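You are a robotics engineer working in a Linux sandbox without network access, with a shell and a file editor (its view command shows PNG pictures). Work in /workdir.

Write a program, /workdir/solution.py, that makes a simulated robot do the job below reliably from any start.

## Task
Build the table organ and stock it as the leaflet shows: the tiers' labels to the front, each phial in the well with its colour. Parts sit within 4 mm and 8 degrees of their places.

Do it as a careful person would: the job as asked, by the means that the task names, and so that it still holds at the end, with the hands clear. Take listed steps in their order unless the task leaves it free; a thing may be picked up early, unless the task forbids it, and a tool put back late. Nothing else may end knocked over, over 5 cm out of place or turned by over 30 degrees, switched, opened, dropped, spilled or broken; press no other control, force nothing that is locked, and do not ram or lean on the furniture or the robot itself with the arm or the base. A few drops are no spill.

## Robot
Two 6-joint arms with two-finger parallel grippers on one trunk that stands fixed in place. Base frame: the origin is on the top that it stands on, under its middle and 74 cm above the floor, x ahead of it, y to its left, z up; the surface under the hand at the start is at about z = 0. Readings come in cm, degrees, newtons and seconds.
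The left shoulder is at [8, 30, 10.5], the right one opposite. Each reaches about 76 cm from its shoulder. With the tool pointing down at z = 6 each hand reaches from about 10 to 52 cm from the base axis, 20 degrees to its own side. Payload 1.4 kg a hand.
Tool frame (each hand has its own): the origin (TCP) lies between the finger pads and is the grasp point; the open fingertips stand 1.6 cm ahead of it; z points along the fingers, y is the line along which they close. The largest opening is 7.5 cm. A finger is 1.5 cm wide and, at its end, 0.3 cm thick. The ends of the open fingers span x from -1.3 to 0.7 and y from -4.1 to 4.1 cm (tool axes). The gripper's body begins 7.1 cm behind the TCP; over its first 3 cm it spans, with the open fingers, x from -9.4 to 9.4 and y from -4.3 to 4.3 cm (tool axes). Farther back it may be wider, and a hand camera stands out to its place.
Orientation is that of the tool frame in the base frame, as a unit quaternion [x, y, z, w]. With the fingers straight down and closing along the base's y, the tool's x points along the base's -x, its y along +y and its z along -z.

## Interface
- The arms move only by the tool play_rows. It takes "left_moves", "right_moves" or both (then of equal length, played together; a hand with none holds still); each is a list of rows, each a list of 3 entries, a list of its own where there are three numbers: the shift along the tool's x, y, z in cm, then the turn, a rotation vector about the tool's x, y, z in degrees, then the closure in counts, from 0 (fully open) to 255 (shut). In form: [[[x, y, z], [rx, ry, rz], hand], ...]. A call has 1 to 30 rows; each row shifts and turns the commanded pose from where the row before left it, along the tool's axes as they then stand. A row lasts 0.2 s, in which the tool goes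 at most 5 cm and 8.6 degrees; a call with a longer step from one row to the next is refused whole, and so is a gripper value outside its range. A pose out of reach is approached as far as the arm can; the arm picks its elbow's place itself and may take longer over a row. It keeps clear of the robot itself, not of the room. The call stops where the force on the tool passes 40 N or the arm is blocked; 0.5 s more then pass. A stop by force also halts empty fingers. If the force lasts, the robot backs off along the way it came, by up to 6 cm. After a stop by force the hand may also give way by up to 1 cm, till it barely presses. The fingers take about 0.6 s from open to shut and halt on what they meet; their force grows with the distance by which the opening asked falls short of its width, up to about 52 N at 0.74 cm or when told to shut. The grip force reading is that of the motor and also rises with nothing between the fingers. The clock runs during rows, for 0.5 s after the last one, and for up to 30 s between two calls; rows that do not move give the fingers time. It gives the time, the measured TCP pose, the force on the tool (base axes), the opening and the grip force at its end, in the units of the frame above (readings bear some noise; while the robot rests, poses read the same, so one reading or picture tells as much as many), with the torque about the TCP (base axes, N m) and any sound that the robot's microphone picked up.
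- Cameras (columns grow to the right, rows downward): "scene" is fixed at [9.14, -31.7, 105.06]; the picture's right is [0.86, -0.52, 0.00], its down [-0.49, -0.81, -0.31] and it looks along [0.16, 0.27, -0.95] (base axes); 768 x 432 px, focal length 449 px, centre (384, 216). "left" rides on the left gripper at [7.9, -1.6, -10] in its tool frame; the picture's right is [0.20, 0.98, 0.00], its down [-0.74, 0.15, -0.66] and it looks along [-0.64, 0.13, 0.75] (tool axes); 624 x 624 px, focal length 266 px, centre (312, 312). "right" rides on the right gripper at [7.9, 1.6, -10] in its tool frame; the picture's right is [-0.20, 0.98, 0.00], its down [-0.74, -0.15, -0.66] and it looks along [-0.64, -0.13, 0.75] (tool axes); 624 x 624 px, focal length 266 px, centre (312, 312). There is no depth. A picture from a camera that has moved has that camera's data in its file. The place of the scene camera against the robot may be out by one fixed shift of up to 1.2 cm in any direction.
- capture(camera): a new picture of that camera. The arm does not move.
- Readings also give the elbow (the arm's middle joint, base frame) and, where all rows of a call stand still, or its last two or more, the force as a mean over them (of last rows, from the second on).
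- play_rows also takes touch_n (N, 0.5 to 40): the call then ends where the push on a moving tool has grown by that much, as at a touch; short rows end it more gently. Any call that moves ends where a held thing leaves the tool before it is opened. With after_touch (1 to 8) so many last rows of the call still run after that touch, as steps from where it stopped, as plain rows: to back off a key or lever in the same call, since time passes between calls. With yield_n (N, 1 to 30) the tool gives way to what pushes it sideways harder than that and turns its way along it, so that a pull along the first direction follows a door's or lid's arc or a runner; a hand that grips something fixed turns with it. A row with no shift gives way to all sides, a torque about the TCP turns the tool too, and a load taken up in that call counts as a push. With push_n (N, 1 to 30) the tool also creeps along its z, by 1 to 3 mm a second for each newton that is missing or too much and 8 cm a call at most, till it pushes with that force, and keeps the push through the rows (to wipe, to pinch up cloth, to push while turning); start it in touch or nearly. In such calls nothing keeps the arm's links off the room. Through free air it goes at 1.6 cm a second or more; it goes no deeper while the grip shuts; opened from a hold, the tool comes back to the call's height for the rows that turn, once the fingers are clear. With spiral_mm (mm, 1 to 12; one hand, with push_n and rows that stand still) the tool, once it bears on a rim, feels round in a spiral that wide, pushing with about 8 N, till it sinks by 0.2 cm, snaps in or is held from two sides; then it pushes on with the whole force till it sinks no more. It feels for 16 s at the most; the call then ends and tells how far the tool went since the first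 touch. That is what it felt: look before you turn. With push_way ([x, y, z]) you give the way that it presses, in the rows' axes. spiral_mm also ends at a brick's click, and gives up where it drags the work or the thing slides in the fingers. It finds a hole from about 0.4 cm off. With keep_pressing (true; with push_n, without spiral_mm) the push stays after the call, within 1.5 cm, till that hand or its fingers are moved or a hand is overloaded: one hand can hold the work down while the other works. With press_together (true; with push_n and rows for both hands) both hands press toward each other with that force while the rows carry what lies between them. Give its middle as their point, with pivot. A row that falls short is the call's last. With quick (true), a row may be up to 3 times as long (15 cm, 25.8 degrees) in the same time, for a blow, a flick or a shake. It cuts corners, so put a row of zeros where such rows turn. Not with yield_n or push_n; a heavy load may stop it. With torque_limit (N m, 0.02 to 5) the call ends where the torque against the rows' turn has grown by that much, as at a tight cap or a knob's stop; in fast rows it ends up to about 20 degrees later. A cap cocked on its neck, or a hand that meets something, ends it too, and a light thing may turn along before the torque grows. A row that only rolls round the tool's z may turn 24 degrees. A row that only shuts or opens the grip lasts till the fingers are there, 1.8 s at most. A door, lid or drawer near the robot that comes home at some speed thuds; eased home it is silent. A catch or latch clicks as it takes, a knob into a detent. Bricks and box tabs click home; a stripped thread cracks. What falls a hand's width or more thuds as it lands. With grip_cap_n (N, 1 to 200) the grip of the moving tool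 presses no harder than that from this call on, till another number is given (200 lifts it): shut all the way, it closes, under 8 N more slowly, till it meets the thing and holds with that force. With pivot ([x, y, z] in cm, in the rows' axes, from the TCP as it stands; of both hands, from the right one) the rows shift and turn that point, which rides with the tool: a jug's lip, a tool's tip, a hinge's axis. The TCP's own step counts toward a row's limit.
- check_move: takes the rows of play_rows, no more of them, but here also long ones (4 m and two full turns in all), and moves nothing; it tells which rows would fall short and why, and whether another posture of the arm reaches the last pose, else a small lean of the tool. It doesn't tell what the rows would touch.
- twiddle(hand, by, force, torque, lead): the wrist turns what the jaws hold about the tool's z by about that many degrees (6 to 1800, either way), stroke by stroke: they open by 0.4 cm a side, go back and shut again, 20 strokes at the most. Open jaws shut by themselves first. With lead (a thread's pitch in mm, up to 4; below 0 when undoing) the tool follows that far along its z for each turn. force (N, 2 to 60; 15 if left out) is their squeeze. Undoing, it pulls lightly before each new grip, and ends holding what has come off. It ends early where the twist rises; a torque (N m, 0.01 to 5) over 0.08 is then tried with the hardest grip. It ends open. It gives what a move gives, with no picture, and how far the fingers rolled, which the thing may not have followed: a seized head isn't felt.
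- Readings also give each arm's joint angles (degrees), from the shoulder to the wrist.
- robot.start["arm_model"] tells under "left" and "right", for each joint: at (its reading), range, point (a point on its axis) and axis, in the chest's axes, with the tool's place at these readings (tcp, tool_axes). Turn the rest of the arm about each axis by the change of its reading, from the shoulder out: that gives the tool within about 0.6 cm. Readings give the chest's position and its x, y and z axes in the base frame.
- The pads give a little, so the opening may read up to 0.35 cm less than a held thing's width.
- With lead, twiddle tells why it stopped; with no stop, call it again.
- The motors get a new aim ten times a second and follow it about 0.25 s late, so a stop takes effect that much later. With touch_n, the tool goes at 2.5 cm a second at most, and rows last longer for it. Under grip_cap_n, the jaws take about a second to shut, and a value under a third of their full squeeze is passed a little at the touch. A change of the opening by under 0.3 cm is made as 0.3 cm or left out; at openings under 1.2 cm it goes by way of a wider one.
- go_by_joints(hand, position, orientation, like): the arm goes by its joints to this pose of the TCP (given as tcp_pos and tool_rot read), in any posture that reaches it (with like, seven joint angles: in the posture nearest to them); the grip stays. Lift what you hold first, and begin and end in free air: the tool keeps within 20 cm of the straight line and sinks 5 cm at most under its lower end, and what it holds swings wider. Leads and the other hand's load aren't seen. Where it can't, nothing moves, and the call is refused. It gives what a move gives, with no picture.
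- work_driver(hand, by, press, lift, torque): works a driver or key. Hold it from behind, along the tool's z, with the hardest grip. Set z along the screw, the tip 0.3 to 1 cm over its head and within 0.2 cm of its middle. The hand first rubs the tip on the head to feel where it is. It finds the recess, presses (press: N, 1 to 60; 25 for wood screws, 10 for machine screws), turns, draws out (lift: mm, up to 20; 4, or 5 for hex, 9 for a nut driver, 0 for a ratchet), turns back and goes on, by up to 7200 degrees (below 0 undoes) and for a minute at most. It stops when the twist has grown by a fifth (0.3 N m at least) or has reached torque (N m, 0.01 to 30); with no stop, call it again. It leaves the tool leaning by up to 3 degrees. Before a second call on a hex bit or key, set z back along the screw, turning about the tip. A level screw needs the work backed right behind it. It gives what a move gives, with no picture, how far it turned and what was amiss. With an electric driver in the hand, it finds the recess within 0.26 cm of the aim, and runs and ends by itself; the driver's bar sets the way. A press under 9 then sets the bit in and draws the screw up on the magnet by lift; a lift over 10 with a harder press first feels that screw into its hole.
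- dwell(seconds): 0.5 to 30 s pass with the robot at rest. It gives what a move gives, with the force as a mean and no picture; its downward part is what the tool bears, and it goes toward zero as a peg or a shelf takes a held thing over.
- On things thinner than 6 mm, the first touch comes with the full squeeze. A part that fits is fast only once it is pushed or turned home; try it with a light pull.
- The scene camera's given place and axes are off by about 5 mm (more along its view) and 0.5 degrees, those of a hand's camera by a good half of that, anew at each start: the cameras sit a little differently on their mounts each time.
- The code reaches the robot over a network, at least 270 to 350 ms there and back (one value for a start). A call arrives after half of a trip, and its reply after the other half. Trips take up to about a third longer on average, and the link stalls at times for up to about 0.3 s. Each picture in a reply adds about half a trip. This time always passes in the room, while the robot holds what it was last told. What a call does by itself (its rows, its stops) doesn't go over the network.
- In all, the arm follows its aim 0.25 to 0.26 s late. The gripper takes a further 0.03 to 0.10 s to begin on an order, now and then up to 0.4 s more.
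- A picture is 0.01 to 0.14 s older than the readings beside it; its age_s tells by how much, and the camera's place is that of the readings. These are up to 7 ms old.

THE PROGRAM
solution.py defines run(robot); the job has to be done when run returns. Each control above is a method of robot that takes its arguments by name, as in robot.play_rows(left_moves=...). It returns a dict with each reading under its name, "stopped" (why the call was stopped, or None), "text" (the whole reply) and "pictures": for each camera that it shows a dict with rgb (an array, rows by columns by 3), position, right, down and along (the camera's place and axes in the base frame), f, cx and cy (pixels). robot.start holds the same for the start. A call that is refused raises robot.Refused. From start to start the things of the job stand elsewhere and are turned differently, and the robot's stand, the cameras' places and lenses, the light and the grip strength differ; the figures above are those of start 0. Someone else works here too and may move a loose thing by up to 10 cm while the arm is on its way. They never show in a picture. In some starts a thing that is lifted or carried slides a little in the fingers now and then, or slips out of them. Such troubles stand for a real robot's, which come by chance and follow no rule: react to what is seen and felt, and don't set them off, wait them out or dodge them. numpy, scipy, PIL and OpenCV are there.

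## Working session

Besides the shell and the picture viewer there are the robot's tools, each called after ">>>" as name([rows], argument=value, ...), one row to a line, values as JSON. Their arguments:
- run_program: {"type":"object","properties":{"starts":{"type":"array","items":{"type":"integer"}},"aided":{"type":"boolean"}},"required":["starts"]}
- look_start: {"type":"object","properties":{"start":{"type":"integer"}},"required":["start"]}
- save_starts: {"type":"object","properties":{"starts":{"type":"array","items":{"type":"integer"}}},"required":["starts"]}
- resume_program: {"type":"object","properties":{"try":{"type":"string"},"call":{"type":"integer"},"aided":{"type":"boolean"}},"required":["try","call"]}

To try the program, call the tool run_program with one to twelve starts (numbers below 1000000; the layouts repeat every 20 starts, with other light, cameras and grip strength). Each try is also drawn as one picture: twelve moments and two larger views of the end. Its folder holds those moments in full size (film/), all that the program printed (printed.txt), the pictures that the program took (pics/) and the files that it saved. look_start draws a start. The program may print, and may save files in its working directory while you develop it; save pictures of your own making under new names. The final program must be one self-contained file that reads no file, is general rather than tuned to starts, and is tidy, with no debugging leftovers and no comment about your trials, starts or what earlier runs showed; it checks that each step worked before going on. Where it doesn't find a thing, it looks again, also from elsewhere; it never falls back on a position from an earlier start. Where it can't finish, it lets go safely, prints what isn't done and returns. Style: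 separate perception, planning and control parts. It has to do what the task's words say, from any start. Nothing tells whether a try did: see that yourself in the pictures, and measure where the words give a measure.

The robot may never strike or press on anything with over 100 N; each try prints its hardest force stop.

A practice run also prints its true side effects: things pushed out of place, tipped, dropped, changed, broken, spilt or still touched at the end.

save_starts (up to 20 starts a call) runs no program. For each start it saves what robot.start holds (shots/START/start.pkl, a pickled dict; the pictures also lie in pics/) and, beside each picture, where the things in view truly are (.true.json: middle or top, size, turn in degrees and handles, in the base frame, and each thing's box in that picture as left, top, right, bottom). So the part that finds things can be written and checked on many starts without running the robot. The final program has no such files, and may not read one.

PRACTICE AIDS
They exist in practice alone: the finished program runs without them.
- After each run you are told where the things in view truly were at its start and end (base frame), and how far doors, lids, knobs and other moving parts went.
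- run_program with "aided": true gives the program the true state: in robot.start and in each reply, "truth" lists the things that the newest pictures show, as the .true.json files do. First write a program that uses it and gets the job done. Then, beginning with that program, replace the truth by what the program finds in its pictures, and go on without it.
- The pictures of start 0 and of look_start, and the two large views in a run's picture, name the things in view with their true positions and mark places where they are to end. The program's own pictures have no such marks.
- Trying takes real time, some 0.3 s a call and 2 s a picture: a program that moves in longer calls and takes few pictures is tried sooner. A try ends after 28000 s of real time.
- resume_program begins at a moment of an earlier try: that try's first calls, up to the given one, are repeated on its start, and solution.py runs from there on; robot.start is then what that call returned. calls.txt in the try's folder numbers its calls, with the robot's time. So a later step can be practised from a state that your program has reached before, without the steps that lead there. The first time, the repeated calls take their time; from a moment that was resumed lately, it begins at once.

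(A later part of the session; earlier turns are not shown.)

```bash
cd /workdir; cat src/z_kit.py src/dev_log.py src/c_world.py; sed -n 1,300p src/d_perception.py
```

```text
ROWS = {"head tier": ("yellow", "orange", "green"),     # from the top down, and from left to right
        "heart tier": ("pink", "purple", "white"),
        "base tier": ("brown", "blue", "red")}
SIDE_NAMES = ("right side", "left side")
WELLS = {colour + " phial": (tier, y) for tier, row in ROWS.items() for colour, y in zip(row[::-1], WELL_YS[::-1])}
STEPS_OF_JOB = [*SIDE_NAMES, "crest", *ROWS, *WELLS, "pot"]
KIT = {"plinth": PLINTH, "board": BOARD, "leaflet": LEAFLET, **dict.fromkeys(ROWS, TIER),
       **dict.fromkeys(WELLS, PHIAL), **dict.fromkeys(SIDE_NAMES, SIDE), "crest": CREST, "pot": POT}
COLOURS = {**dict(zip(ROWS, ("yellow", "pink", "brown"))), **{name: name.split()[0] for name in WELLS}}
CARRIERS = {**dict.fromkeys((*SIDE_NAMES, "pot"), ("plinth",)), **dict.fromkeys(("crest", *ROWS), SIDE_NAMES),
            **{name: (tier,) for name, (tier, _) in WELLS.items()}}


import pickle, time as _time  #DEV
np.set_printoptions(suppress=True,precision=2,linewidth=250,legacy='1.25')  #DEV
DEV=dict(log=None,n=0,t=0,t0=_time.time())  #DEV
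def log(*a):  #DEV
    if DEV['log'] is None: DEV['log']=open('log.txt','w')  #DEV
    print(f"{DEV['n']:3d}",*a,file=DEV['log'],flush=True)  #DEV
def record(reply,arm,rows,options):  #DEV
    DEV['n']+=1;DEV['t']=reply['t']  #DEV
    with open('calls.pkl','ab') as f: pickle.dump(dict(n=DEV['n'],arm=arm.name,rows=rows,options=options,reply={k:v for k,v in reply.items() if k!='pictures'}),f)  #DEV
    if reply['stopped'] and 'as much as was asked' not in reply['stopped']: log('  STOP',reply['stopped'][:200])  #DEV
    for l in reply.get('text','').splitlines():  #DEV
        if any(k in l for k in('sound','thud','click','heard')): log('  SOUND',l[:150])  #DEV
def record_look(driver,picture,before):  #DEV
    DEV['n']+=1;DEV['cap']=DEV.get('cap',0)+1;w=driver.world;e=twist_between(before,picture.camera);q=getattr(picture,'quality',{})  #DEV
    log('  look',picture.arm.name[0],e[:3],np.degrees(e[3:]),len(picture.matched),' '.join(f"{t.name[:4]}:{v*100:.0f}/{picture.counts[t]}{'!'*int(t.missed)}" for t,v in q.items() if v<.55-.1*(t.name=='board') or t.holder))  #DEV
    with open('looks.pkl','ab') as f: pickle.dump(dict(other=picture.arm.other.joints,mount=picture.arm.mount,n=DEV['n'],cap=DEV['cap'],arm=picture.arm.name,camera=picture.camera,width=picture.arm.width,joints=picture.arm.joints,errors=picture.arm.errors.copy(),poses={t.name:t.pose for t in w.known()},held=[t.name for t in w.known() if t.holder],quality={t.name:(v,picture.counts[t]) for t,v in q.items()}),f)  #DEV
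def dev_save(job):  #DEV
    w=job.world;pickle.dump(dict(start={a.name:(a.size,a.focal,a.centre) for a in w.arms},cov=w.cov,arms=[(a.errors,a.mount,a.seen_at,job.driver.closure[a]) for a in w.arms],things={n:{k:v for k,v in vars(t).items() if k not in('shape','holder')} for n,t in w.things.items()}),open(f"state_{DEV['n']+DEV.get('n0',0)}.pkl",'wb'))  #DEV
    if globals().get('DEV_STOP') and DEV['n']>=DEV_STOP:  #DEV
        for t in w.known(): log('  at',t.name,carry(t.pose,t.shape.middle[None])[0],round(np.degrees(np.arctan2(t.pose[1,0],t.pose[0,0]))),round(t.pose[2,2],2),t.label_votes)  #DEV
        raise SystemExit  #DEV
def dev_load(job):  #DEV
    if 'DEV_STATE' not in globals(): return False  #DEV
    s=pickle.loads(DEV_STATE);w=job.world;w.cov=s['cov'];DEV['n0']=DEV_N  #DEV
    for a,v in zip(w.arms,s['arms']): a.errors,a.mount,a.seen_at,job.driver.closure[a]=v  #DEV
    for n,v in s['things'].items(): vars(w[n]).update(v)  #DEV
    return True  #DEV
# ======================================================================================
# Perception: what is believed about the arms and the things
# ======================================================================================

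BASE, JOINTS, SAG, MOUNT, SLACK = (slice(6 * i, 6 * i + 6) for i in range(5))
STANDING = spread((0.25, 0.25, 0.02), (0.15, 0.15, 1.5))    # doubt about a thing just found on a top
TUMBLED = spread(0.25, 2.5)                                 # and about one that may lean on something
SLID = spread((0.25, 0.03, 0.25), (0.6, 3, 0.6))            # and about one that has slid between the fingers
MATCHED = 0.5       # the share of a part's edges that has to be found where they should be


class Arm:
    """One arm: its readings, and the errors by which the hand lies off them."""

    def __init__(self, name, start, slot):
        self.name = name
        self.sign = -1 if name == "left" else 1
        self.linkage = Linkage(self.sign)
        self.slots = slice(slot, slot + 30)
        self.errors = np.zeros(30)
        self.errors[BASE] = spread((0.1, -0.15 * self.sign, -0.1), (0, -0.9, 0))
        self.errors[JOINTS] = (-0.15, 0.25, 0.35, -0.25, -1.3, 0)
        self.errors[SAG] = (0, 0.33, -0.16, 1.14, 4.4, 0.1)
        self.load = self.other = None
        self.read(start)
        self.seen_at = self.joints
        if name not in start.get("pictures", {}): start = pickle.loads(DEV_STATE)['start']; view = start[name]; self.size, self.focal, self.centre = view; return  #DEV
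        view = start["pictures"][name]
        self.size = np.array(view["rgb"].shape[1::-1])
        self.focal, self.centre = view["f"], np.array([view["cx"], view["cy"]]) - 0.5
        axes = np.transpose([view["right"], view["down"], view["along"]])
        self.mount = inverse(self.reading) @ frame(axes, view["position"])

    SLACK_SPREAD = np.array([0.04, 0.05, 0.05, 0.1, 0.1, 0.12])
    PRIOR = np.r_[spread(0.3, 0.3), 0.3, 0.4, 0.4, 0.7, 0.7, 2.5,
                  0.01, 0.15, 0.15, 0.4, 1.0, 0.3, spread(0.3, 0.25), SLACK_SPREAD]

    def read(self, reply):
        rotation = Rotation.from_quat(reply[self.name + "_tool_rot"]).as_matrix()
        self.reading = frame(rotation, reply[self.name + "_tcp_pos"])
        self.joints = self.linkage.backward(self.reading)
        self.width = reply[self.name + "_gripper_width"]
        self.force = np.array(reply[self.name + "_ft_force"])

    def tool(self, joints=None, errors=None):
        """Where the tool truly is at these joint readings."""
        joints = self.joints if joints is None else joints
        errors = self.errors if errors is None else errors
        sag = errors[..., SAG] * self.linkage.gravity_levers(joints)
        foot = shift(*self.linkage.foot)
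        return (nudge(foot, errors[..., BASE]) @ inverse(foot)
                @ self.linkage.forward(joints + errors[..., JOINTS] + errors[..., SLACK] + sag))

    def camera(self, errors=None):
        errors = self.errors if errors is None else errors
        return self.tool(errors=errors) @ nudge(self.mount, errors[..., MOUNT])

    def joints_for(self, tool, rounds=3):
        """The joint readings at which the tool truly has this pose."""
        joints = self.linkage.backward(tool)
        for _ in range(rounds):
            aim = self.linkage.forward(joints) @ inverse(self.tool(joints)) @ tool
            joints = self.linkage.backward(aim)
        return joints

    def reading_for(self, tool):
        return self.linkage.forward(self.joints_for(tool))


class Thing:
    def __init__(self, name, slot):
        self.name, self.shape = name, KIT[name]
        self.slots = slice(slot, slot + 6)
        self.local = None       # pose in the base frame, or in the tool frame while it is held
        self.holder = None
        self.missed = False     # the last good view of its place didn't show it
        self.fell_at = None     # where it slipped out of a hand, till it is found again
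        self.seated = False
        self.label_votes = 0    # a tier: views that bear out which face has the label
        self.cap_misses = []    # a phial: how unlike each colour its cap was, view by view

    @property
    def pose(self):
        return self.holder.tool() @ self.local if self.holder else self.local

    @property
    def paints(self):
        return np.array([COLOURS[self.name] if paint == "own" else paint for paint in self.shape.paints])


class View:
    """A hand camera at a pose, and the part of its picture that the hand leaves free."""

    def __init__(self, arm):
        self.arm, self.camera = arm, arm.camera()
        self.size, self.focal, self.centre = arm.size, arm.focal, arm.centre
        self.other_hand = arm.other.tool()
        covered = np.zeros(self.size[::-1], np.uint8)
        lens = nudge(arm.mount, arm.errors[MOUNT])
        balls = hand_balls(arm.width, arm.sign)
        fingers = balls[balls[:, 3] == 0, :3]
        for way in (-1, 1):
            for piece in (fingers[:, Z] > -1.5, fingers[:, Z] < -1.3):
                outline = self.project(fingers[piece & (way * fingers[:, Y] >= 0)], lens)
                cv2.fillConvexPoly(covered, cv2.convexHull(outline.astype(np.int32)), 1)
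        covered[int(self.project(np.array([[0.6, 0, -6.2]]), lens)[0, 1]):] = 1
        self.free = cv2.dilate(covered, np.ones((11, 11), np.uint8)) == 0
        self.free[:3] = self.free[-3:] = self.free[:, :3] = self.free[:, -3:] = False

    def project(self, points, camera=None):
        seen = carry(inverse(self.camera if camera is None else camera), points)
        return self.centre + self.focal * seen[..., :2] / np.maximum(seen[..., 2:], 0.3)

    def cells(self, pixels):
        """Row and column indices; what is outside of the picture lands on its border."""
        cells = np.clip(pixels + 0.5, 0, self.size - 1).astype(int)
        return cells[..., 1], cells[..., 0]

    def normals(self, points, tangents, camera=None):
        along = self.project(points + 0.02 * tangents, camera) - self.project(points, camera)
        return unit(along)[..., ::-1] * [1, -1]

    def edge_samples(self, shape, pose, spacing=4):
        """The shape's edge samples, thinned to lie about so many pixels apart."""
        camera = inverse(pose) @ self.camera
        points, tangents = shape.edges_from(camera[:3, 3])
        apart = length(self.project(points + STEP * tangents, camera) - self.project(points, camera))
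        kept = np.arange(len(points)) * 0.618034 % 1 < apart / spacing
        return points[kept], tangents[kept]

    def outline_of(self, shape, pose):
        """The edge samples that would show if nothing else were in the way."""
        points = self.edge_samples(shape, pose)[0]
        return points[~shape.hides((inverse(pose) @ self.camera)[:3, 3], points)]


def tone_of(rgb):
    """Colours in the terms of PAINTS."""
    return np.log(rgb + 25) @ np.float32([[1 / 3, 1, 0], [1 / 3, -1, -1], [1 / 3, 0, 1]])


def paint_miss(tones, name):
    """How unlike the paint the tones are, in standard deviations; gloss and shade may pale or deepen it."""
    brightness, hue = PAINTS[name][0], np.float32(PAINTS[name][1:])
    depth = np.clip(tones[..., 1:] @ hue / (hue @ hue), 0.7, 1.2)
    return np.hypot((tones[..., 0] - brightness) / 0.4, length(tones[..., 1:] - depth[..., None] * hue) / 0.1)


class EdgeField:
    """For eight directions: how much of an edge lies at or near each pixel."""

    def __init__(self, sharp, free):
        self.maps, self.free = {0: sharp * free}, free

    def blurred(self, reach):
        if reach not in self.maps:
            disc = cv2.getStructuringElement(cv2.MORPH_ELLIPSE, (reach + 1, reach + 1))
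            self.maps[reach] = np.array([cv2.GaussianBlur(cv2.dilate(sharp, disc), (0, 0), reach / 2)
                                         for sharp in self.maps[0]]) * self.free
        return self.maps[reach]

    def near(self, cells, normals, reach):
        return self.blurred(reach)[(self.direction(normals), *cells)] / 255

    def without(self, cells, normals, free):
        """The field with these edges rubbed out."""
        known = np.zeros_like(self.maps[0])
        for aside in (-1, 0, 1):
            known[((self.direction(normals) + aside) % 8, *cells)] = 1
        disc = cv2.getStructuringElement(cv2.MORPH_ELLIPSE, (5, 5))
        return EdgeField(self.maps[0] >> 2 * np.array([cv2.dilate(each, disc) for each in known]), free)

    @staticmethod
    def direction(normals):
        return np.rint(np.arctan2(normals[..., 1], normals[..., 0]) * 8 / np.pi).astype(int) % 8


class Picture(View):
    """A picture taken by a hand camera, with the edges and paints in it."""

    def __init__(self, rgb, arm):
        super().__init__(arm)
        self.rgb = cv2.GaussianBlur(rgb.astype(np.float32), (0, 0), 0.6)
        self.tones = tone_of(self.rgb)
        self.paint_maps, self.explained, self.matched = {}, {}, {}

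    @cached_property
    def edges(self):
        levels = cv2.GaussianBlur(np.log(self.rgb + 25), (0, 0), 0.7)
        gx, gy = cv2.Sobel(levels, -1, 1, 0) / 8, cv2.Sobel(levels, -1, 0, 1) / 8
        xx, xy, yy = (gx * gx).sum(2), (gx * gy).sum(2), (gy * gy).sum(2)
        slopes = [np.sqrt(abs(xx * c * c + 2 * xy * c * s + yy * s * s))
                  for c, s in np.float32([(np.cos(a), np.sin(a)) for a in np.arange(8) * np.pi / 8])]
        maps = [np.tanh(np.maximum(slopes[i] - 1.5 * slopes[i - 4] - 0.004, 0) / 0.04) for i in range(8)]
        return EdgeField((255 * np.array(maps)).astype(np.uint8), self.free)

    def paint_map(self, name):
        if name not in self.paint_maps:
            likeness = np.exp(-0.5 * paint_miss(self.tones, name) ** 2)
            self.paint_maps[name] = (255 * likeness).astype(np.uint8)
        return self.paint_maps[name]

    def seek(self, pose, root, points, tangents):
        """Twists of the pose that bring the edge samples, which ride on it, onto edges; best first.

        The twists that are tried spread as the root times a normal variable.
        """
        pixels = self.project(points)
        _, patch, crowd = np.unique(pixels // 40, axis=0, return_inverse=True, return_counts=True)
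        chosen = np.argsort(RANDOM.random(len(points)) * crowd[patch.ravel()])[:250]
        normals, points = self.normals(points[chosen], tangents[chosen]), carry(inverse(pose), points[chosen])

        def moved(draws):
            return self.project(points, inverse(nudge(pose, draws @ root.T)) @ self.camera)

        def rate(draws, reach):
            cells = self.cells(moved(draws))
            return (self.edges.near(cells, normals, reach).mean(1) / (self.free[cells].mean(1) + 0.1)
                    - 0.001 * length(draws) ** 2)

        axes = np.eye(root.shape[1])
        slopes = (moved(0.01 * axes) - pixels[chosen]).reshape(len(axes), -1) / 0.01
        metric = slopes @ slopes.T / len(points)
        blur = np.sqrt(np.trace(metric))
        if blur < 1.5:
            return np.zeros((1, 6))
        draws = 1.6 * RANDOM.normal(size=(int(np.clip(2 * blur ** 3, 300, 10000)), len(axes)))
        for reach, kept in [(8, 150), (8, 80)] * bool(blur > 6) + [(4, 40), (4, 16), (2, 8), (2, 4)]:
            whiten = np.linalg.cholesky(metric / reach ** 2 + axes)
            draws = draws[best_apart(draws @ whiten, rate(draws, reach), kept, 1.5)]
            near = np.repeat(draws, 1200 // kept, 0)
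            draws = np.vstack([draws, near + 0.4 * RANDOM.normal(size=near.shape) @ np.linalg.inv(whiten)])
        return draws[best_apart(draws @ whiten, rate(draws, 2), 4 if blur > 6 else 1, 3)] @ root.T

    def edges_across(self, pixels, normals, reach):
        """Offsets and strengths of the five strongest edges along each normal."""
        offsets = np.arange(-reach - 1, reach + 1.01, 0.5)
        profile = 0
        for aside in (-1, 0, 1):
            at = (pixels + aside * normals[:, ::-1] * [1, -1])[:, None] + offsets[:, None] * normals[:, None]
            profile = profile + cv2.remap(self.rgb, at.astype(np.float32), None, cv2.INTER_LINEAR,
                                          borderMode=cv2.BORDER_REPLICATE) / 3
        slope = length(profile[:, 2:] - profile[:, :-2])
        before, here, after = slope[:, :-2], slope[:, 1:-1], slope[:, 2:]
        peak = (here >= before) & (here > after)
        places = offsets[2:-2] + peak * 0.25 * (before - after) / np.minimum(before - 2 * here + after, -1e-6)
        contrast = here / (length(profile[:, 2:-2]) + 40)
        strength = peak * contrast ** 2 / (contrast ** 2 + 0.06 ** 2)
        strongest = np.argsort(-strength, 1)[:, :5]
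        return np.take_along_axis(places, strongest, 1), np.take_along_axis(strength, strongest, 1)


class EdgeMatch:
    """The picture's edges near a part's visible edge samples."""

    def __init__(self, picture, pose, points, tangents, reach):
        points, tangents = carry(pose, points), tangents @ pose[:3, :3].T
        pixels, normals = picture.project(points), picture.normals(points, tangents)
        depth = carry(inverse(picture.camera), points)[:, Z:]
        slope = np.c_[picture.focal * normals, -(normals * (pixels - picture.centre)).sum(1)] / depth
        slope = slope @ picture.camera[:3, :3].T
        self.jacobian = np.c_[slope, np.cross(points - pose[:3, 3], slope)]
        self.model_error = 0.02 * picture.focal / depth[:, 0]
        self.places, self.strengths = picture.edges_across(pixels, normals, reach)

    def weigh(self, twist, tolerance):
        """Where the edges lie once the part has moved by the twist, and how sure each is."""
        miss = (self.places - (self.jacobian @ twist)[:, None]) / np.hypot(tolerance, self.model_error)[:, None]
        weights = self.strengths * np.exp(-0.5 * miss ** 2)
        total = weights.sum(1)
        return (weights * self.places).sum(1) / (total + 1e-9), total / (total + 0.25)


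def best_apart(places, scores, count, apart):
    """The indices of the best scores, leaving out those whose places are close to a better one's."""
    left, chosen = np.argsort(-scores), []
    while len(left) and len(chosen) < count:
        chosen.append(left[0])
        left = left[abs(places[left] - places[left[0]]).max(1) > apart]
    return chosen


def bears_out(thing, points, found):
    """Whether enough of a thing's edge samples were found, in each of its thirds as well."""
    if thing.shape in (BOARD, LEAFLET):
        return found.mean() > MATCHED - 0.1
    along = np.ptp(thing.shape.corners, axis=0).argmax()
    third = np.digitize(points[:, along], np.linspace(*np.sort(thing.shape.corners[:, along])[[0, -1]], 4)[1:3])
    worst = ((np.bincount(third, found) + 8) / (np.bincount(third) + 12)).min()
    return found.mean() > MATCHED + 0.07 * thing.missed and worst > MATCHED - 0.08


def label_line(face, z):
    """Points along a tier's front (-1) or back (1) face."""
    return np.array([(2.33 * face, y, z) for y in np.arange(-7.5, 7.6, 0.25)])


def transport(source, target):
    """Turns a twist about one point into the same motion about another."""
    matrix = np.eye(6)
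    matrix[:3, 3:] = np.cross(np.eye(3), target - source).T
    return matrix


def both_axes(rotation):
    return np.kron(np.eye(2), rotation[:3, :3])


class Fit(namedtuple("Fit", "change cov found")):
    """A change of the states, their covariance after it, and how surely each edge sample was found."""

    @property
    def quality(self):
        found = np.concatenate(list(self.found.values()))
        return found.sum() / (len(found) + 4)


class World:
    """The arms and the things, with the joint uncertainty of all of them."""

    EDGE_BIAS = spread(0.02, 0.12)      # what one picture can't tell about a part's pose

    def __init__(self, start):
        self.arms = [Arm("left", start, 0), Arm("right", start, 30)]
        self.arms[0].other, self.arms[1].other = self.arms[::-1]
        self.things = {name: Thing(name, 60 + 6 * i) for i, name in enumerate(KIT)}
        self.cov = np.diag(np.r_[Arm.PRIOR, Arm.PRIOR, np.zeros(6 * len(KIT))] ** 2)

    def __getitem__(self, name):
        return self.things[name]

    def known(self):
        return [thing for thing in self.things.values() if thing.local is not None]

    def missing(self):
        return [thing for thing in self.things.values() if thing.local is None or thing.missed]

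    def layout(self):
        """The poses of the known things that no hand holds, by name."""
        return {thing.name: thing.pose for thing in self.known() if not thing.holder}

    def rename(self, things, names):
        """Swaps the names among things that are alike."""
        for thing, name in zip(things, names):
            thing.name, self.things[name] = name, thing

    def rewrite(self, slots, rows, noise):
        """Makes these states the linear function of all states that rows gives, plus noise."""
        change = np.eye(len(self.cov))
        change[slots] = rows
        self.cov = change @ self.cov @ change.T
        self.cov[slots, slots] += np.diag(np.square(noise))

    def own_rows(self, slots):
        return np.eye(len(self.cov))[slots]

    def arm_rows(self, arm, camera):
        """The pose of the arm's camera or tool, and its twist as a function of the states."""
        probes = arm.errors + 1e-4 * np.vstack([np.zeros(30), np.eye(30)])
        poses = arm.camera(probes) if camera else arm.tool(errors=probes)
        return poses[0], twist_between(poses[0], poses[1:]).T / 1e-4 @ self.own_rows(arm.slots)

    def thing_rows(self, thing):
        if not thing.holder:
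            return self.own_rows(thing.slots)
        tool, rows = self.arm_rows(thing.holder, False)
        return (transport(tool[:3, 3], thing.pose[:3, 3]) @ rows
                + both_axes(tool) @ self.own_rows(thing.slots))

    def age(self, arm):
        """The slack of a joint is drawn anew as the joint turns."""
        kept = np.exp(-abs(arm.joints - arm.seen_at) / 12 - 0.01)
        slots = slice(arm.slots.start + SLACK.start, arm.slots.stop)
        self.rewrite(slots, kept[:, None] * self.own_rows(slots), Arm.SLACK_SPREAD * np.sqrt(1 - kept ** 2))
        arm.errors[SLACK] *= kept
        arm.seen_at = arm.joints

    def put(self, thing, pose, doubt):
        """Starts a thing afresh at this pose."""
        thing.local = inverse(thing.holder.tool()) @ pose if thing.holder else pose
        thing.missed, thing.fell_at, thing.seated, thing.label_votes = False, None, False, 0
        self.rewrite(thing.slots, 0, doubt)

    def loosen(self, thing, doubt):
        """The thing may have moved by this much; a held one turns about the grip."""
        lever = transport(np.zeros(3), thing.local[:3, 3]) if thing.holder else np.eye(6)
        self.cov[thing.slots, thing.slots] += lever @ np.diag(doubt ** 2) @ lever.T

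    def jolt(self, things, doubt):
        """The things may have been pushed about as one."""
```

```bash
cd /workdir; sed -n 300,540p src/d_perception.py; cat src/d_search.py
```

```text
        """The things may have been pushed about as one."""
        levers = sum(self.own_rows(thing.slots).T @ transport(things[0].pose[:3, 3], thing.pose[:3, 3])
                     for thing in things)
        self.cov += levers @ np.diag(doubt ** 2) @ levers.T

    def correct(self, change):
        for arm in self.arms:
            arm.errors += change[arm.slots]
        for thing in self.known():
            thing.local = nudge(thing.local, change[thing.slots])

    def assume(self, rows, values, doubt):
        """Takes in that rows times the states' errors has these values."""
        gain = self.cov @ rows.T @ np.linalg.inv(rows @ self.cov @ rows.T + np.diag(np.square(doubt)))
        self.correct(gain @ values)
        self.cov -= gain @ rows @ self.cov

    def attach(self, thing, arm, held):
        """The fingers have shut on the thing, and drawn it into the plane of the pose held."""
        self.age(arm)
        tool, rows = self.arm_rows(arm, False)
        rows = self.own_rows(thing.slots) - transport(tool[:3, 3], thing.pose[:3, 3]) @ rows
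        self.rewrite(thing.slots, both_axes(tool).T @ rows, np.zeros(6))
        thing.local, thing.holder, arm.load = inverse(tool) @ thing.pose, arm, thing
        self.loosen(thing, spread((0.04, 0.5, 0.04), (3, 0.4, 3)))
        drawn = [1, 3, 5]
        about_grip = transport(thing.local[:3, 3], np.zeros(3))[drawn]
        self.assume(about_grip @ self.own_rows(thing.slots),
                    about_grip @ twist_between(thing.local, held), spread(0.08, 0.6)[drawn])

    def detach(self, thing, doubt):
        arm = thing.holder
        self.age(arm)
        self.rewrite(thing.slots, self.thing_rows(thing), doubt)
        thing.local, thing.holder, arm.load = thing.pose, None, None

    def lose(self, thing):
        """The thing has fallen out of the hand."""
        thing.fell_at = carry(thing.pose, thing.shape.middle[None])[0]
        thing.holder.load = thing.holder = thing.local = None

    def visible(self, view, points, without=None):
        """Which points are in view, and hidden neither by a hand nor by a known thing."""
        seen = view.free[view.cells(view.project(points))]
        solids = [(thing.shape, thing.pose) for thing in self.known() if thing is not without]
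        for shape, pose in solids + [(IDLE_HAND, view.other_hand)]:
            if seen.any():
                back = inverse(pose)
                seen[seen] = ~shape.hides((back @ view.camera)[:3, 3], carry(back, points[seen]))
        return seen

    def samples(self, view, thing):
        pose = thing.pose
        points, tangents = view.edge_samples(thing.shape, pose)
        seen = self.visible(view, carry(pose, points))
        return points[seen], tangents[seen]

    def relative_rows(self, picture, things):
        """The things' twists as the camera sees them, as a function of the states."""
        camera, rows = self.arm_rows(picture.arm, True)
        return np.vstack([self.thing_rows(thing) - transport(camera[:3, 3], thing.pose[:3, 3]) @ rows
                          for thing in things])

    def align(self, picture, samples):
        """First guesses of the states' errors, from a search over the camera's likely poses."""
        anchor = max(samples, key=lambda thing: len(samples[thing][0]))
        rows = self.relative_rows(picture, [anchor])
        doubt = rows @ self.cov @ rows.T + np.diag(self.EDGE_BIAS ** 2)
        points = np.vstack([carry(thing.pose, samples[thing][0]) for thing in samples])
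        tangents = np.vstack([samples[thing][1] @ thing.pose[:3, :3].T for thing in samples])
        twists = picture.seek(anchor.pose, np.linalg.cholesky(doubt), points, tangents)
        return twists @ np.linalg.solve(doubt, rows @ self.cov)

    def fit(self, picture, samples, change):
        """Fits the things' edges, starting from a change of the states."""
        things = list(samples)
        rows = self.relative_rows(picture, things)
        doubt = rows @ self.cov @ rows.T + np.diag(np.tile(self.EDGE_BIAS ** 2, len(things)))
        twists = rows @ change
        poses = [thing.pose for thing in things]
        blocks = [slice(6 * i, 6 * i + 6) for i in range(len(things))]
        for tolerances in ((3, 3, 2.3, 2.3, 1.7, 1.7, 1.3), (1.3, 1, 1, 0.8, 0.8, 0.8)):
            begin = twists
            matches = [EdgeMatch(picture, nudge(pose, begin[block]), *samples[thing], 2 * tolerances[0] + 2)
                       for thing, pose, block in zip(things, poses, blocks)]
            for tolerance in tolerances:
                information, pull, found = np.zeros(doubt.shape), np.zeros(len(doubt)), {}
                for thing, match, block in zip(things, matches, blocks):
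                    places, weights = match.weigh((twists - begin)[block], tolerance)
                    weighted = match.jacobian.T * weights / (1 + match.model_error ** 2)
                    information[block, block] = weighted @ match.jacobian
                    pull[block] = weighted @ (places + match.jacobian @ begin[block])
                    found[thing] = weights
                solved = np.linalg.inv(np.eye(len(doubt)) + information @ doubt)
                twists = doubt @ solved @ pull
        gain = self.cov @ rows.T @ solved
        return Fit(gain @ pull, self.cov - gain @ information @ rows @ self.cov, found)

    def take_in(self, picture, fit, samples):
        self.correct(fit.change)
        self.cov = (fit.cov + fit.cov.T) / 2
        picture.camera = picture.arm.camera()
        picture.matched.update({thing: fit.found[thing].mean() for thing in samples})

    def slides(self, picture, thing):
        """Poses (tool frame) to which a held thing may have slid or turned between the fingers."""
        tool, pose = thing.holder.tool(), thing.pose
        across = tool[:3, Y]
        down = across[Z] * across - [0, 0, 1]
        ways = [np.r_[down, 0, 0, 0], np.r_[0.25 * np.cross(across, unit(down)), 0, 0, 0], np.r_[0, 0, 0, 0.1 * across]]
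        root = transport((tool @ [0, 0, 1, 1])[:3], pose[:3, 3]) @ np.transpose(ways)
        points, tangents = picture.edge_samples(thing.shape, pose)
        shown = ~thing.shape.hides((inverse(pose) @ picture.camera)[:3, 3], points)
        shown &= carry(inverse(picture.camera) @ pose, points)[:, Z] > 2
        shown &= (abs(picture.project(carry(pose, points)) - picture.centre) < 0.6 * picture.size).all(1)
        if shown.sum() < 12:
            return []
        twists = picture.seek(pose, root, carry(pose, points[shown]), tangents[shown] @ pose[:3, :3].T)
        return inverse(tool) @ nudge(pose, twists)

    def follow(self, picture, thing):
        """Fits a held thing: where it was, or where it has slid if that fits clearly better."""
        held, before, options = thing.local, self.cov, []
        for local in [held, held.copy(), *self.slides(picture, thing)]:
            thing.local, self.cov = local, before.copy()
            if local is not held:
                self.loosen(thing, SLID)
            samples = {thing: self.samples(picture, thing)}
            if len(samples[thing][0]) >= 12:
                fit = self.fit(picture, samples, np.zeros(len(before)))
                corners = thing.shape.corners
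                moved = length(carry(nudge(local, fit.change[thing.slots]), corners) - carry(held, corners)).max()
                options.append((fit.quality - (0.012 + 0.012 * moved) * (local is not held), local, fit, samples))
        thing.local, self.cov = held, before
        if options:
            rating, local, fit, samples = max(options, key=lambda option: option[0])
            picture.quality[thing], picture.counts[thing] = fit.quality, len(samples[thing][0])  #DEV
            if rating > MATCHED:
                thing.local = local
                self.take_in(picture, fit, samples)
                if local is not held: log("  SLID", thing.name, round(options[0][0], 2), round(fit.quality, 2), twist_between(thing.holder.tool() @ held, thing.pose) * [1, 1, 1, 57, 57, 57])  #DEV

    def compare(self, picture):
        """Fits the things that stand about, and notes which of them aren't where they were."""
        samples = {thing: self.samples(picture, thing) for thing in self.known() if not thing.holder}
        samples = {thing: seen for thing, seen in samples.items() if len(seen[0]) >= 12}
        picture.counts.update({thing: len(seen[0]) for thing, seen in samples.items()})  #DEV
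        if not samples:
            return
        fits = [self.fit(picture, samples, guess) for guess in self.align(picture, samples)]
        fit = max(fits, key=lambda each: each.quality)
        if len(fits) > 1:
            fit = self.fit(picture, samples, fit.change)
        picture.quality.update({thing: found.mean() for thing, found in fit.found.items()})  #DEV
        picture.raw = (fit, samples)  #DEV
        if len(fits) > 1 and fit.quality < MATCHED - 0.05:
            return
        found = fit.found
        matched = {thing: seen for thing, seen in samples.items() if bears_out(thing, seen[0], found[thing])}
        if matched:
            self.take_in(picture, fit if len(matched) == len(samples) else self.fit(picture, matched, fit.change), matched)
        for thing, (points, _) in samples.items():
            if thing.shape not in (BOARD, LEAFLET) and len(points) >= 45:
                if len(points) > 0.5 * len(picture.outline_of(thing.shape, thing.pose)):
                    thing.missed = thing not in matched

    def observe(self, picture):
        """Takes a picture in, and notes in it which things it bore out."""
        arm = picture.arm
        self.age(arm)
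        picture.camera = arm.camera()
        picture.counts, picture.quality = {}, {}  #DEV
        if arm.load:
            self.follow(picture, arm.load)
        self.compare(picture)
        if arm.other.load:
            self.follow(picture, arm.other.load)
        for thing in picture.matched:
            self.read_colours(picture, thing)

    def read_colours(self, picture, thing):
        if thing.shape is TIER:
            self.read_label(picture, thing)
        elif thing.shape is PHIAL and not thing.holder:
            cap = carry(thing.pose, PHIAL.spots[np.array(PHIAL.paints) == "own"])
            tones = picture.tones[picture.cells(picture.project(cap[self.visible(picture, cap)]))]
            if len(tones) >= 8:
                thing.cap_misses.append([np.minimum(paint_miss(tones, COLOURS[name]), 4).mean() for name in WELLS])

    def read_label(self, picture, tier):
        """The label makes one long face ripple in colour; turns the tier round if that is its back."""
        for face in (-1, 1):
            low, middle, high = (carry(tier.pose, label_line(face, z)) for z in (0.35, 0.85, 1.35))
            height = (picture.project(high) - picture.project(low)) * picture.normals(middle, tier.pose[:3, Y])
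            seen = self.visible(picture, low) & self.visible(picture, high) & (abs(height.sum(1)) > 4)
            if seen.mean() > 0.5:
                tones = picture.tones[picture.cells(picture.project(middle[seen]))]
                ripple = np.percentile(length(tones[3:] - tones[:-3]), 70)
                vote = int(ripple > 0.11) - int(ripple < 0.07)
                tier.label_votes = min(tier.label_votes - face * vote, 3)
        if tier.label_votes < 0:
            tier.local, tier.label_votes = tier.local @ turn(Z, 180), -tier.label_votes

    def sort_phials(self):
        """Gives the phials that are still loose the names that suit their caps best."""
        loose = [self[name] for name in WELLS if not self[name].seated]
        columns = [list(WELLS).index(thing.name) for thing in loose]
        misses = [np.mean(thing.cap_misses or np.zeros((1, len(WELLS))), 0)[columns] for thing in loose]
        if loose:
            self.rename(loose, [loose[i].name for i in linear_sum_assignment(misses)[1]])

    def sight_fingers(self, picture):
        """Finds how the camera sits on its mount, from the outline of the open fingers."""
        arm, outline = picture.arm, finger_outline(picture.arm.width)
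        twist, doubt = np.zeros(6), np.diag(spread(0.3, 0.25) ** 2)
        picture.camera = lens = nudge(arm.mount, arm.errors[MOUNT])
        for tolerance in (6, 5, 4, 3, 2, 1.5, 1, 1, 0.8):
            match = EdgeMatch(picture, nudge(np.eye(4), twist), outline.points[::2], outline.tangents[::2],
                              2 * tolerance + 2)
            begin = twist
            for _ in range(3):
                places, weights = match.weigh(twist - begin, tolerance)
                weighted = match.jacobian.T * weights
                twist = np.linalg.solve(weighted @ match.jacobian + np.linalg.inv(doubt),
                                        weighted @ (places + match.jacobian @ begin))
        if weights.mean() > MATCHED:
            rows = -transport(lens[:3, 3], np.zeros(3)) @ self.own_rows(arm.slots)[MOUNT]
            self.assume(rows[:3], twist[:3], np.full(3, 0.06))
        picture.camera = arm.camera()
        log("fingers", arm.name, round(weights.mean(), 2), twist[:3])  #DEV



# ======================================================================================
# Perception: finding things
# ======================================================================================

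BEARINGS = unit(RANDOM.normal(size=(400, 3)))
FOUND = 0.78        # the rating that a pose needs


def in_work_area(points, extra=0):
    """Which points are in front of the robot and near enough to an arm."""
    ahead, aside = points[:, X] - 6, abs(points[:, Y]) - 30
    return (ahead > 2) & (aside < 35) & (np.hypot(ahead, aside) < 59 + extra)


@lru_cache(maxsize=None)
def aspects(shape):
    """For each bearing from the part: edge samples, their tangents and spots that show from there."""
    def some(shown, count):
        shown = np.flatnonzero(shown) if shown.any() else np.arange(len(shown))
        return shown[((np.arange(count) + 0.5) * len(shown) / count).astype(int)]

    rows = []
    for eye in shape.middle + 30 * BEARINGS:
        points, tangents = shape.edges_from(eye)
        edges = some(~shape.hides(eye, points), 20 + int(4 * shape.radius))
        rows.append((points[edges], tangents[edges], some(~shape.hides(eye, shape.spots), 14)))
    return [np.array(column) for column in zip(*rows)]


class Search:
    """Looks for one thing in several pictures at once, by trying poses."""

    def __init__(self, world, thing, pictures):
        self.world, self.thing, self.shape, self.pictures = world, thing, thing.shape, pictures
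        self.others = [other for other in world.known() if other is not thing and not other.missed]
        names, self.paint_of = np.unique(thing.paints, return_inverse=True)
        self.edges = {picture: self.unexplained(picture) for picture in pictures}
        self.paints = {picture: np.array([picture.paint_map(name) for name in names]) * self.edges[picture].free
                       for picture in pictures}

    def unexplained(self, picture):
        """The picture's edges, but for those of the known things and the leaflet's print."""
        cells, normals = [np.zeros((2, 0), int)], [np.zeros((0, 2))]
        free = picture.free.astype(np.uint8)
        for other in self.others:
            if other.shape is LEAFLET:
                sheet = carry(other.pose, LEAFLET.points)
                sheet = picture.project(sheet[carry(inverse(picture.camera), sheet)[:, Z] > 2])
                if len(sheet):
                    cv2.fillConvexPoly(free, cv2.convexHull(sheet.astype(np.int32)), 0)
            if other not in picture.explained:
                points, tangents = picture.edge_samples(other.shape, other.pose, 2)
                points, tangents = carry(other.pose, points), tangents @ other.pose[:3, :3].T
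                seen = self.world.visible(picture, points)
                picture.explained[other] = (picture.cells(picture.project(points[seen])),
                                            picture.normals(points[seen], tangents[seen]))
            cells.append(picture.explained[other][0])
            normals.append(picture.explained[other][1])
        return picture.edges.without(np.hstack(cells), np.vstack(normals), free > 0)

    def stances(self, count, tumbled):
        """Random attitudes and heights: at rest on the table, the board or the plinth, or any at all."""
        rests = np.array(self.shape.rests)
        rests = rests[RANDOM.integers(len(rests), size=count) * (RANDOM.random(count) < 0.6)]
        heights = RANDOM.choice((0, BOARD_TOP, BOARD_TOP, BOARD_TOP + PLINTH_TOP), count)
        if tumbled:
            lean = RANDOM.choice((0, 0.1, 0.5), (count, 1)) * RANDOM.normal(size=(count, 6)) * [0, 0, 0, 1, 1, 0]
            rests = self.shape.grounded(nudge(rests, lean))
            heights = np.where(RANDOM.random(count) < 0.3, RANDOM.uniform(0, 12, count), heights)
        return shift(z=heights) @ turn(Z, RANDOM.uniform(0, 360, count)) @ rests

    def guesses(self, poses):
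        """Slides each pose sideways till one of its spots lies on a pixel of that spot's paint."""
        found = []
        for picture, some in zip(self.pictures, np.array_split(poses, len(self.pictures))):
            spots = RANDOM.integers(len(self.paint_of), size=len(some))
            pixels = np.zeros((len(some), 2))
            busy = self.edges[picture].blurred(8).max(0) / 255
            for paint, likeness in enumerate(self.paints[picture]):
                sums = np.cumsum((likeness * busy) ** 2)
                drawn = self.paint_of[spots] == paint
                cells = np.searchsorted(sums, sums[-1] * RANDOM.random(drawn.sum()))
                pixels[drawn] = np.transpose(np.unravel_index(cells, likeness.shape)[::-1])
            rays = np.c_[(pixels - picture.centre) / picture.focal, np.ones(len(some))] @ picture.camera[:3, :3].T
            offsets = carry(some, self.shape.spots[spots, None])[:, 0] - picture.camera[:3, 3]
            slides = rays * offsets[:, Z:] / np.minimum(rays[:, Z:], -0.01) - offsets
            found.append(shift(*slides.T[:2]) @ some)
        return np.concatenate(found)

    def rough(self, poses, reach=None):
        """Scores by the paints, and with a reach by the edges too, as if nothing stood in the way."""
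        points, tangents, spots = aspects(self.shape)
        back, paint, edge = inverse(poses), np.array([[0], [0.5]]), np.array([[0], [0.5]])
        for picture in self.pictures:
            cameras, free = back @ picture.camera, self.edges[picture].free
            bearing = (np.float32(cameras[:, :3, 3] - self.shape.middle) @ np.float32(BEARINGS.T)).argmax(1)
            cells = picture.cells(picture.project(self.shape.spots[spots[bearing]], cameras))
            likeness = self.paints[picture][(self.paint_of[spots[bearing]], *cells)] / 255
            paint = paint + [likeness.mean(1), free[cells].mean(1)]
            if reach:
                normals = picture.normals(points[bearing], tangents[bearing], cameras)
                cells = picture.cells(picture.project(points[bearing], cameras))
                edge = edge + [self.edges[picture].near(cells, normals, reach).mean(1), free[cells].mean(1)]
        return edge[0] / edge[1] + 0.6 * paint[0] / paint[1]

    def possible(self, poses):
        """Which poses keep the part in the work area, and out of the table and of the known things."""
        inside = in_work_area(carry(poses, self.shape.middle[None])[:, 0], 18 * (self.shape is LEAFLET))
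        if self.others:
            space = Space([(other.shape, other.pose) for other in self.others])
            inside[inside] = space.gap(poses[inside], np.c_[self.shape.core, 0 * self.shape.core[:, 0]]) > 0
        return inside

    def distinct(self, poses, scores, count, apart):
        """The best poses, with none close to a better one."""
        corners = np.sort(carry(poses, self.shape.corners), 1)
        corners = corners.mean(1, keepdims=True) if self.shape.round else corners
        left, chosen = np.argsort(-scores), []
        while len(left) and len(chosen) < count:
            chosen.append(left[0])
            left = left[(abs(corners[left] - corners[left[0]]).max((1, 2)) > apart)
                        | (poses[left, :3, Z] @ poses[left[0], :3, Z] < 0.9)]
        return poses[chosen]

    def jitter(self, poses, scale):
        """Random neighbours; they turn about the part's middle."""
        middle = shift(*self.shape.middle)
        return nudge(poses @ middle, scale * RANDOM.normal(size=poses.shape[:-2] + (6,))) @ inverse(middle)

    def climb(self, poses, scale, count, rate):
        """Moves each pose to the best of its neighbours."""
        tried = self.jitter(np.repeat(poses[:, None], count, 1), scale * (np.arange(count) > 0)[:, None])
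        scores = rate(tried.reshape(-1, 4, 4)).reshape(-1, count)
        return tried[np.arange(len(poses)), scores.argmax(1)], scores.max(1)

    def rater(self, pose):
        """A function that rates the edges and paints at poses near this one, by what shows of it."""
        shown = []
        for picture in self.pictures:
            points, tangents = picture.edge_samples(self.shape, pose, 5)
            both = np.vstack([points, self.shape.spots])
            seen = self.world.visible(picture, carry(pose, both), self.thing)
            seen &= self.edges[picture].free[picture.cells(picture.project(carry(pose, both)))]
            seen &= ~self.shape.hides((inverse(pose) @ picture.camera)[:3, 3], both)
            edges, spots = np.split(seen, [len(points)])
            normals = picture.normals(points[edges], tangents[edges], inverse(pose) @ picture.camera)
            shown.append((picture, points[edges], normals, np.flatnonzero(spots)))

        def rate(poses, reach):
            edge, paint = 0, 0
            for picture, points, normals, spots in shown:
                cameras = inverse(poses) @ picture.camera
                edge += self.edges[picture].near(picture.cells(picture.project(points, cameras)),
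                                                 normals, reach).sum(-1)
                cells = picture.cells(picture.project(self.shape.spots[spots], cameras))
                paint += self.paints[picture][(self.paint_of[spots], *cells)].sum(-1) / 255
            return (edge / (sum(len(each[1]) for each in shown) + 2 * self.shape.radius),
                    paint / (sum(len(each[3]) for each in shown) + 2))
        return rate

    def best(self, tumbled, seeds=(), rating=FOUND):
        """The pose that fits best, or None if none fits well."""
        shape = self.shape
        scale = spread(1, 60 / shape.radius) * (0.6 if tumbled else np.array([1, 1, 0, 0, 0, 1]))
        poses = self.guesses(self.stances((20000 if shape.round else 60000) * (1 + tumbled), tumbled))
        poses = poses[self.possible(poses)]
        if not len(poses):
            return None
        poses = poses[np.argsort(-self.rough(poses))[:8000 * (1 + tumbled)]]
        poses = np.array([*self.distinct(poses, self.rough(poses, 8), 120, 1.5), *seeds])
        for step, reach, kept in ((0.7, 8, 80), (0.5, 8, 50), (0.4, 4, 30), (0.25, 4, 15), (0.2, 4, 6)):
            for _ in range(1 + 2 * tumbled):
                poses, scores = self.climb(poses, step * scale, 30, lambda some: self.rough(some, reach))
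            poses = self.distinct(poses, (scores + self.upright(poses)) * self.possible(poses), kept, 0.7)
        best = (rating, None)
        tried = []  #DEV
        for pose in poses:
            for steps in (((0.3, 4), (0.2, 4), (0.15, 2)), ((0.1, 2), (0.07, 2), (0.05, 2))) * (1 + tumbled):
                rate = self.rater(pose)
                for step, reach in steps:
                    pose = self.climb(pose[None], step * scale, 60,
                                      lambda some: np.dot((1, 0.4), rate(some, reach)))[0][0]
            edge, paint = rate(pose, 2)
            tried.append((round(edge + 0.4 * paint, 2), round(edge, 2), carry(pose, shape.middle[None])[0], round(np.degrees(np.arctan2(pose[1, 0], pose[0, 0]))), round(pose[2, 2], 2)))  #DEV
            if edge > 0.55 and edge + 0.4 * paint > rating and self.possible(pose[None])[0]:
                best = max(best, (edge + 0.4 * paint + self.upright(pose), pose), key=lambda each: each[0])
        log("  search", self.thing.name, "FOUND" if best[1] is not None else "none", int(tumbled), *max(tried, key=lambda t: t[0]))  #DEV
        return best[1]

    @staticmethod
    def upright(poses):
        """A bonus for standing the right way up."""
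        return 0.1 * (poses[..., Z, Z] > 0.8)


def anchor(world, picture):
    """Looks for the plinth; if it shows, it tells where the board is and how the camera is turned."""
    plinth, board = world["plinth"], world["board"]
    seen = Search(world, plinth, [picture]).best(True)
    if seen is None or seen[Z, Z] < 0.98:
        return
    level = shift(*seen[:2, 3], BOARD_TOP) @ turn(Z, np.degrees(np.arctan2(seen[1, 0], seen[0, 0])))
    world.put(plinth, level, spread((4, 4, 0.02), (0.15, 0.15, 8)))
    world.put(board, level, np.zeros(6))
    world.rewrite(board.slots, world.own_rows(plinth.slots), spread((0.15, 0.15, 0.01), (0.03, 0.03, 0.3)))
    world.assume(world.relative_rows(picture, [plinth]), twist_between(level, seen), spread(0.4, 1))
    world.observe(picture)


def locate(world, thing, pictures, tumbled, rating):
    """Searches the pictures for a missing thing, and puts it where it is found."""
    seeds = [world["board"].pose @ rack for rack in thing.shape.racks] + [thing.pose] * thing.missed
    pose = Search(world, thing, pictures).best(tumbled, seeds, rating)
    if pose is None:
        return
    if thing.missed:
        pose = nearest_twin(thing.shape, pose, thing.pose)
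        if length(carry(pose, thing.shape.corners) - carry(thing.pose, thing.shape.corners)).max() < 0.3:
            thing.missed = False
            return
    world.put(thing, pose, TUMBLED if tumbled or thing.missed else STANDING)
    for picture in pictures:
        picture.explained.pop(thing, None)
        world.read_colours(picture, thing)
    world.sort_phials()
```

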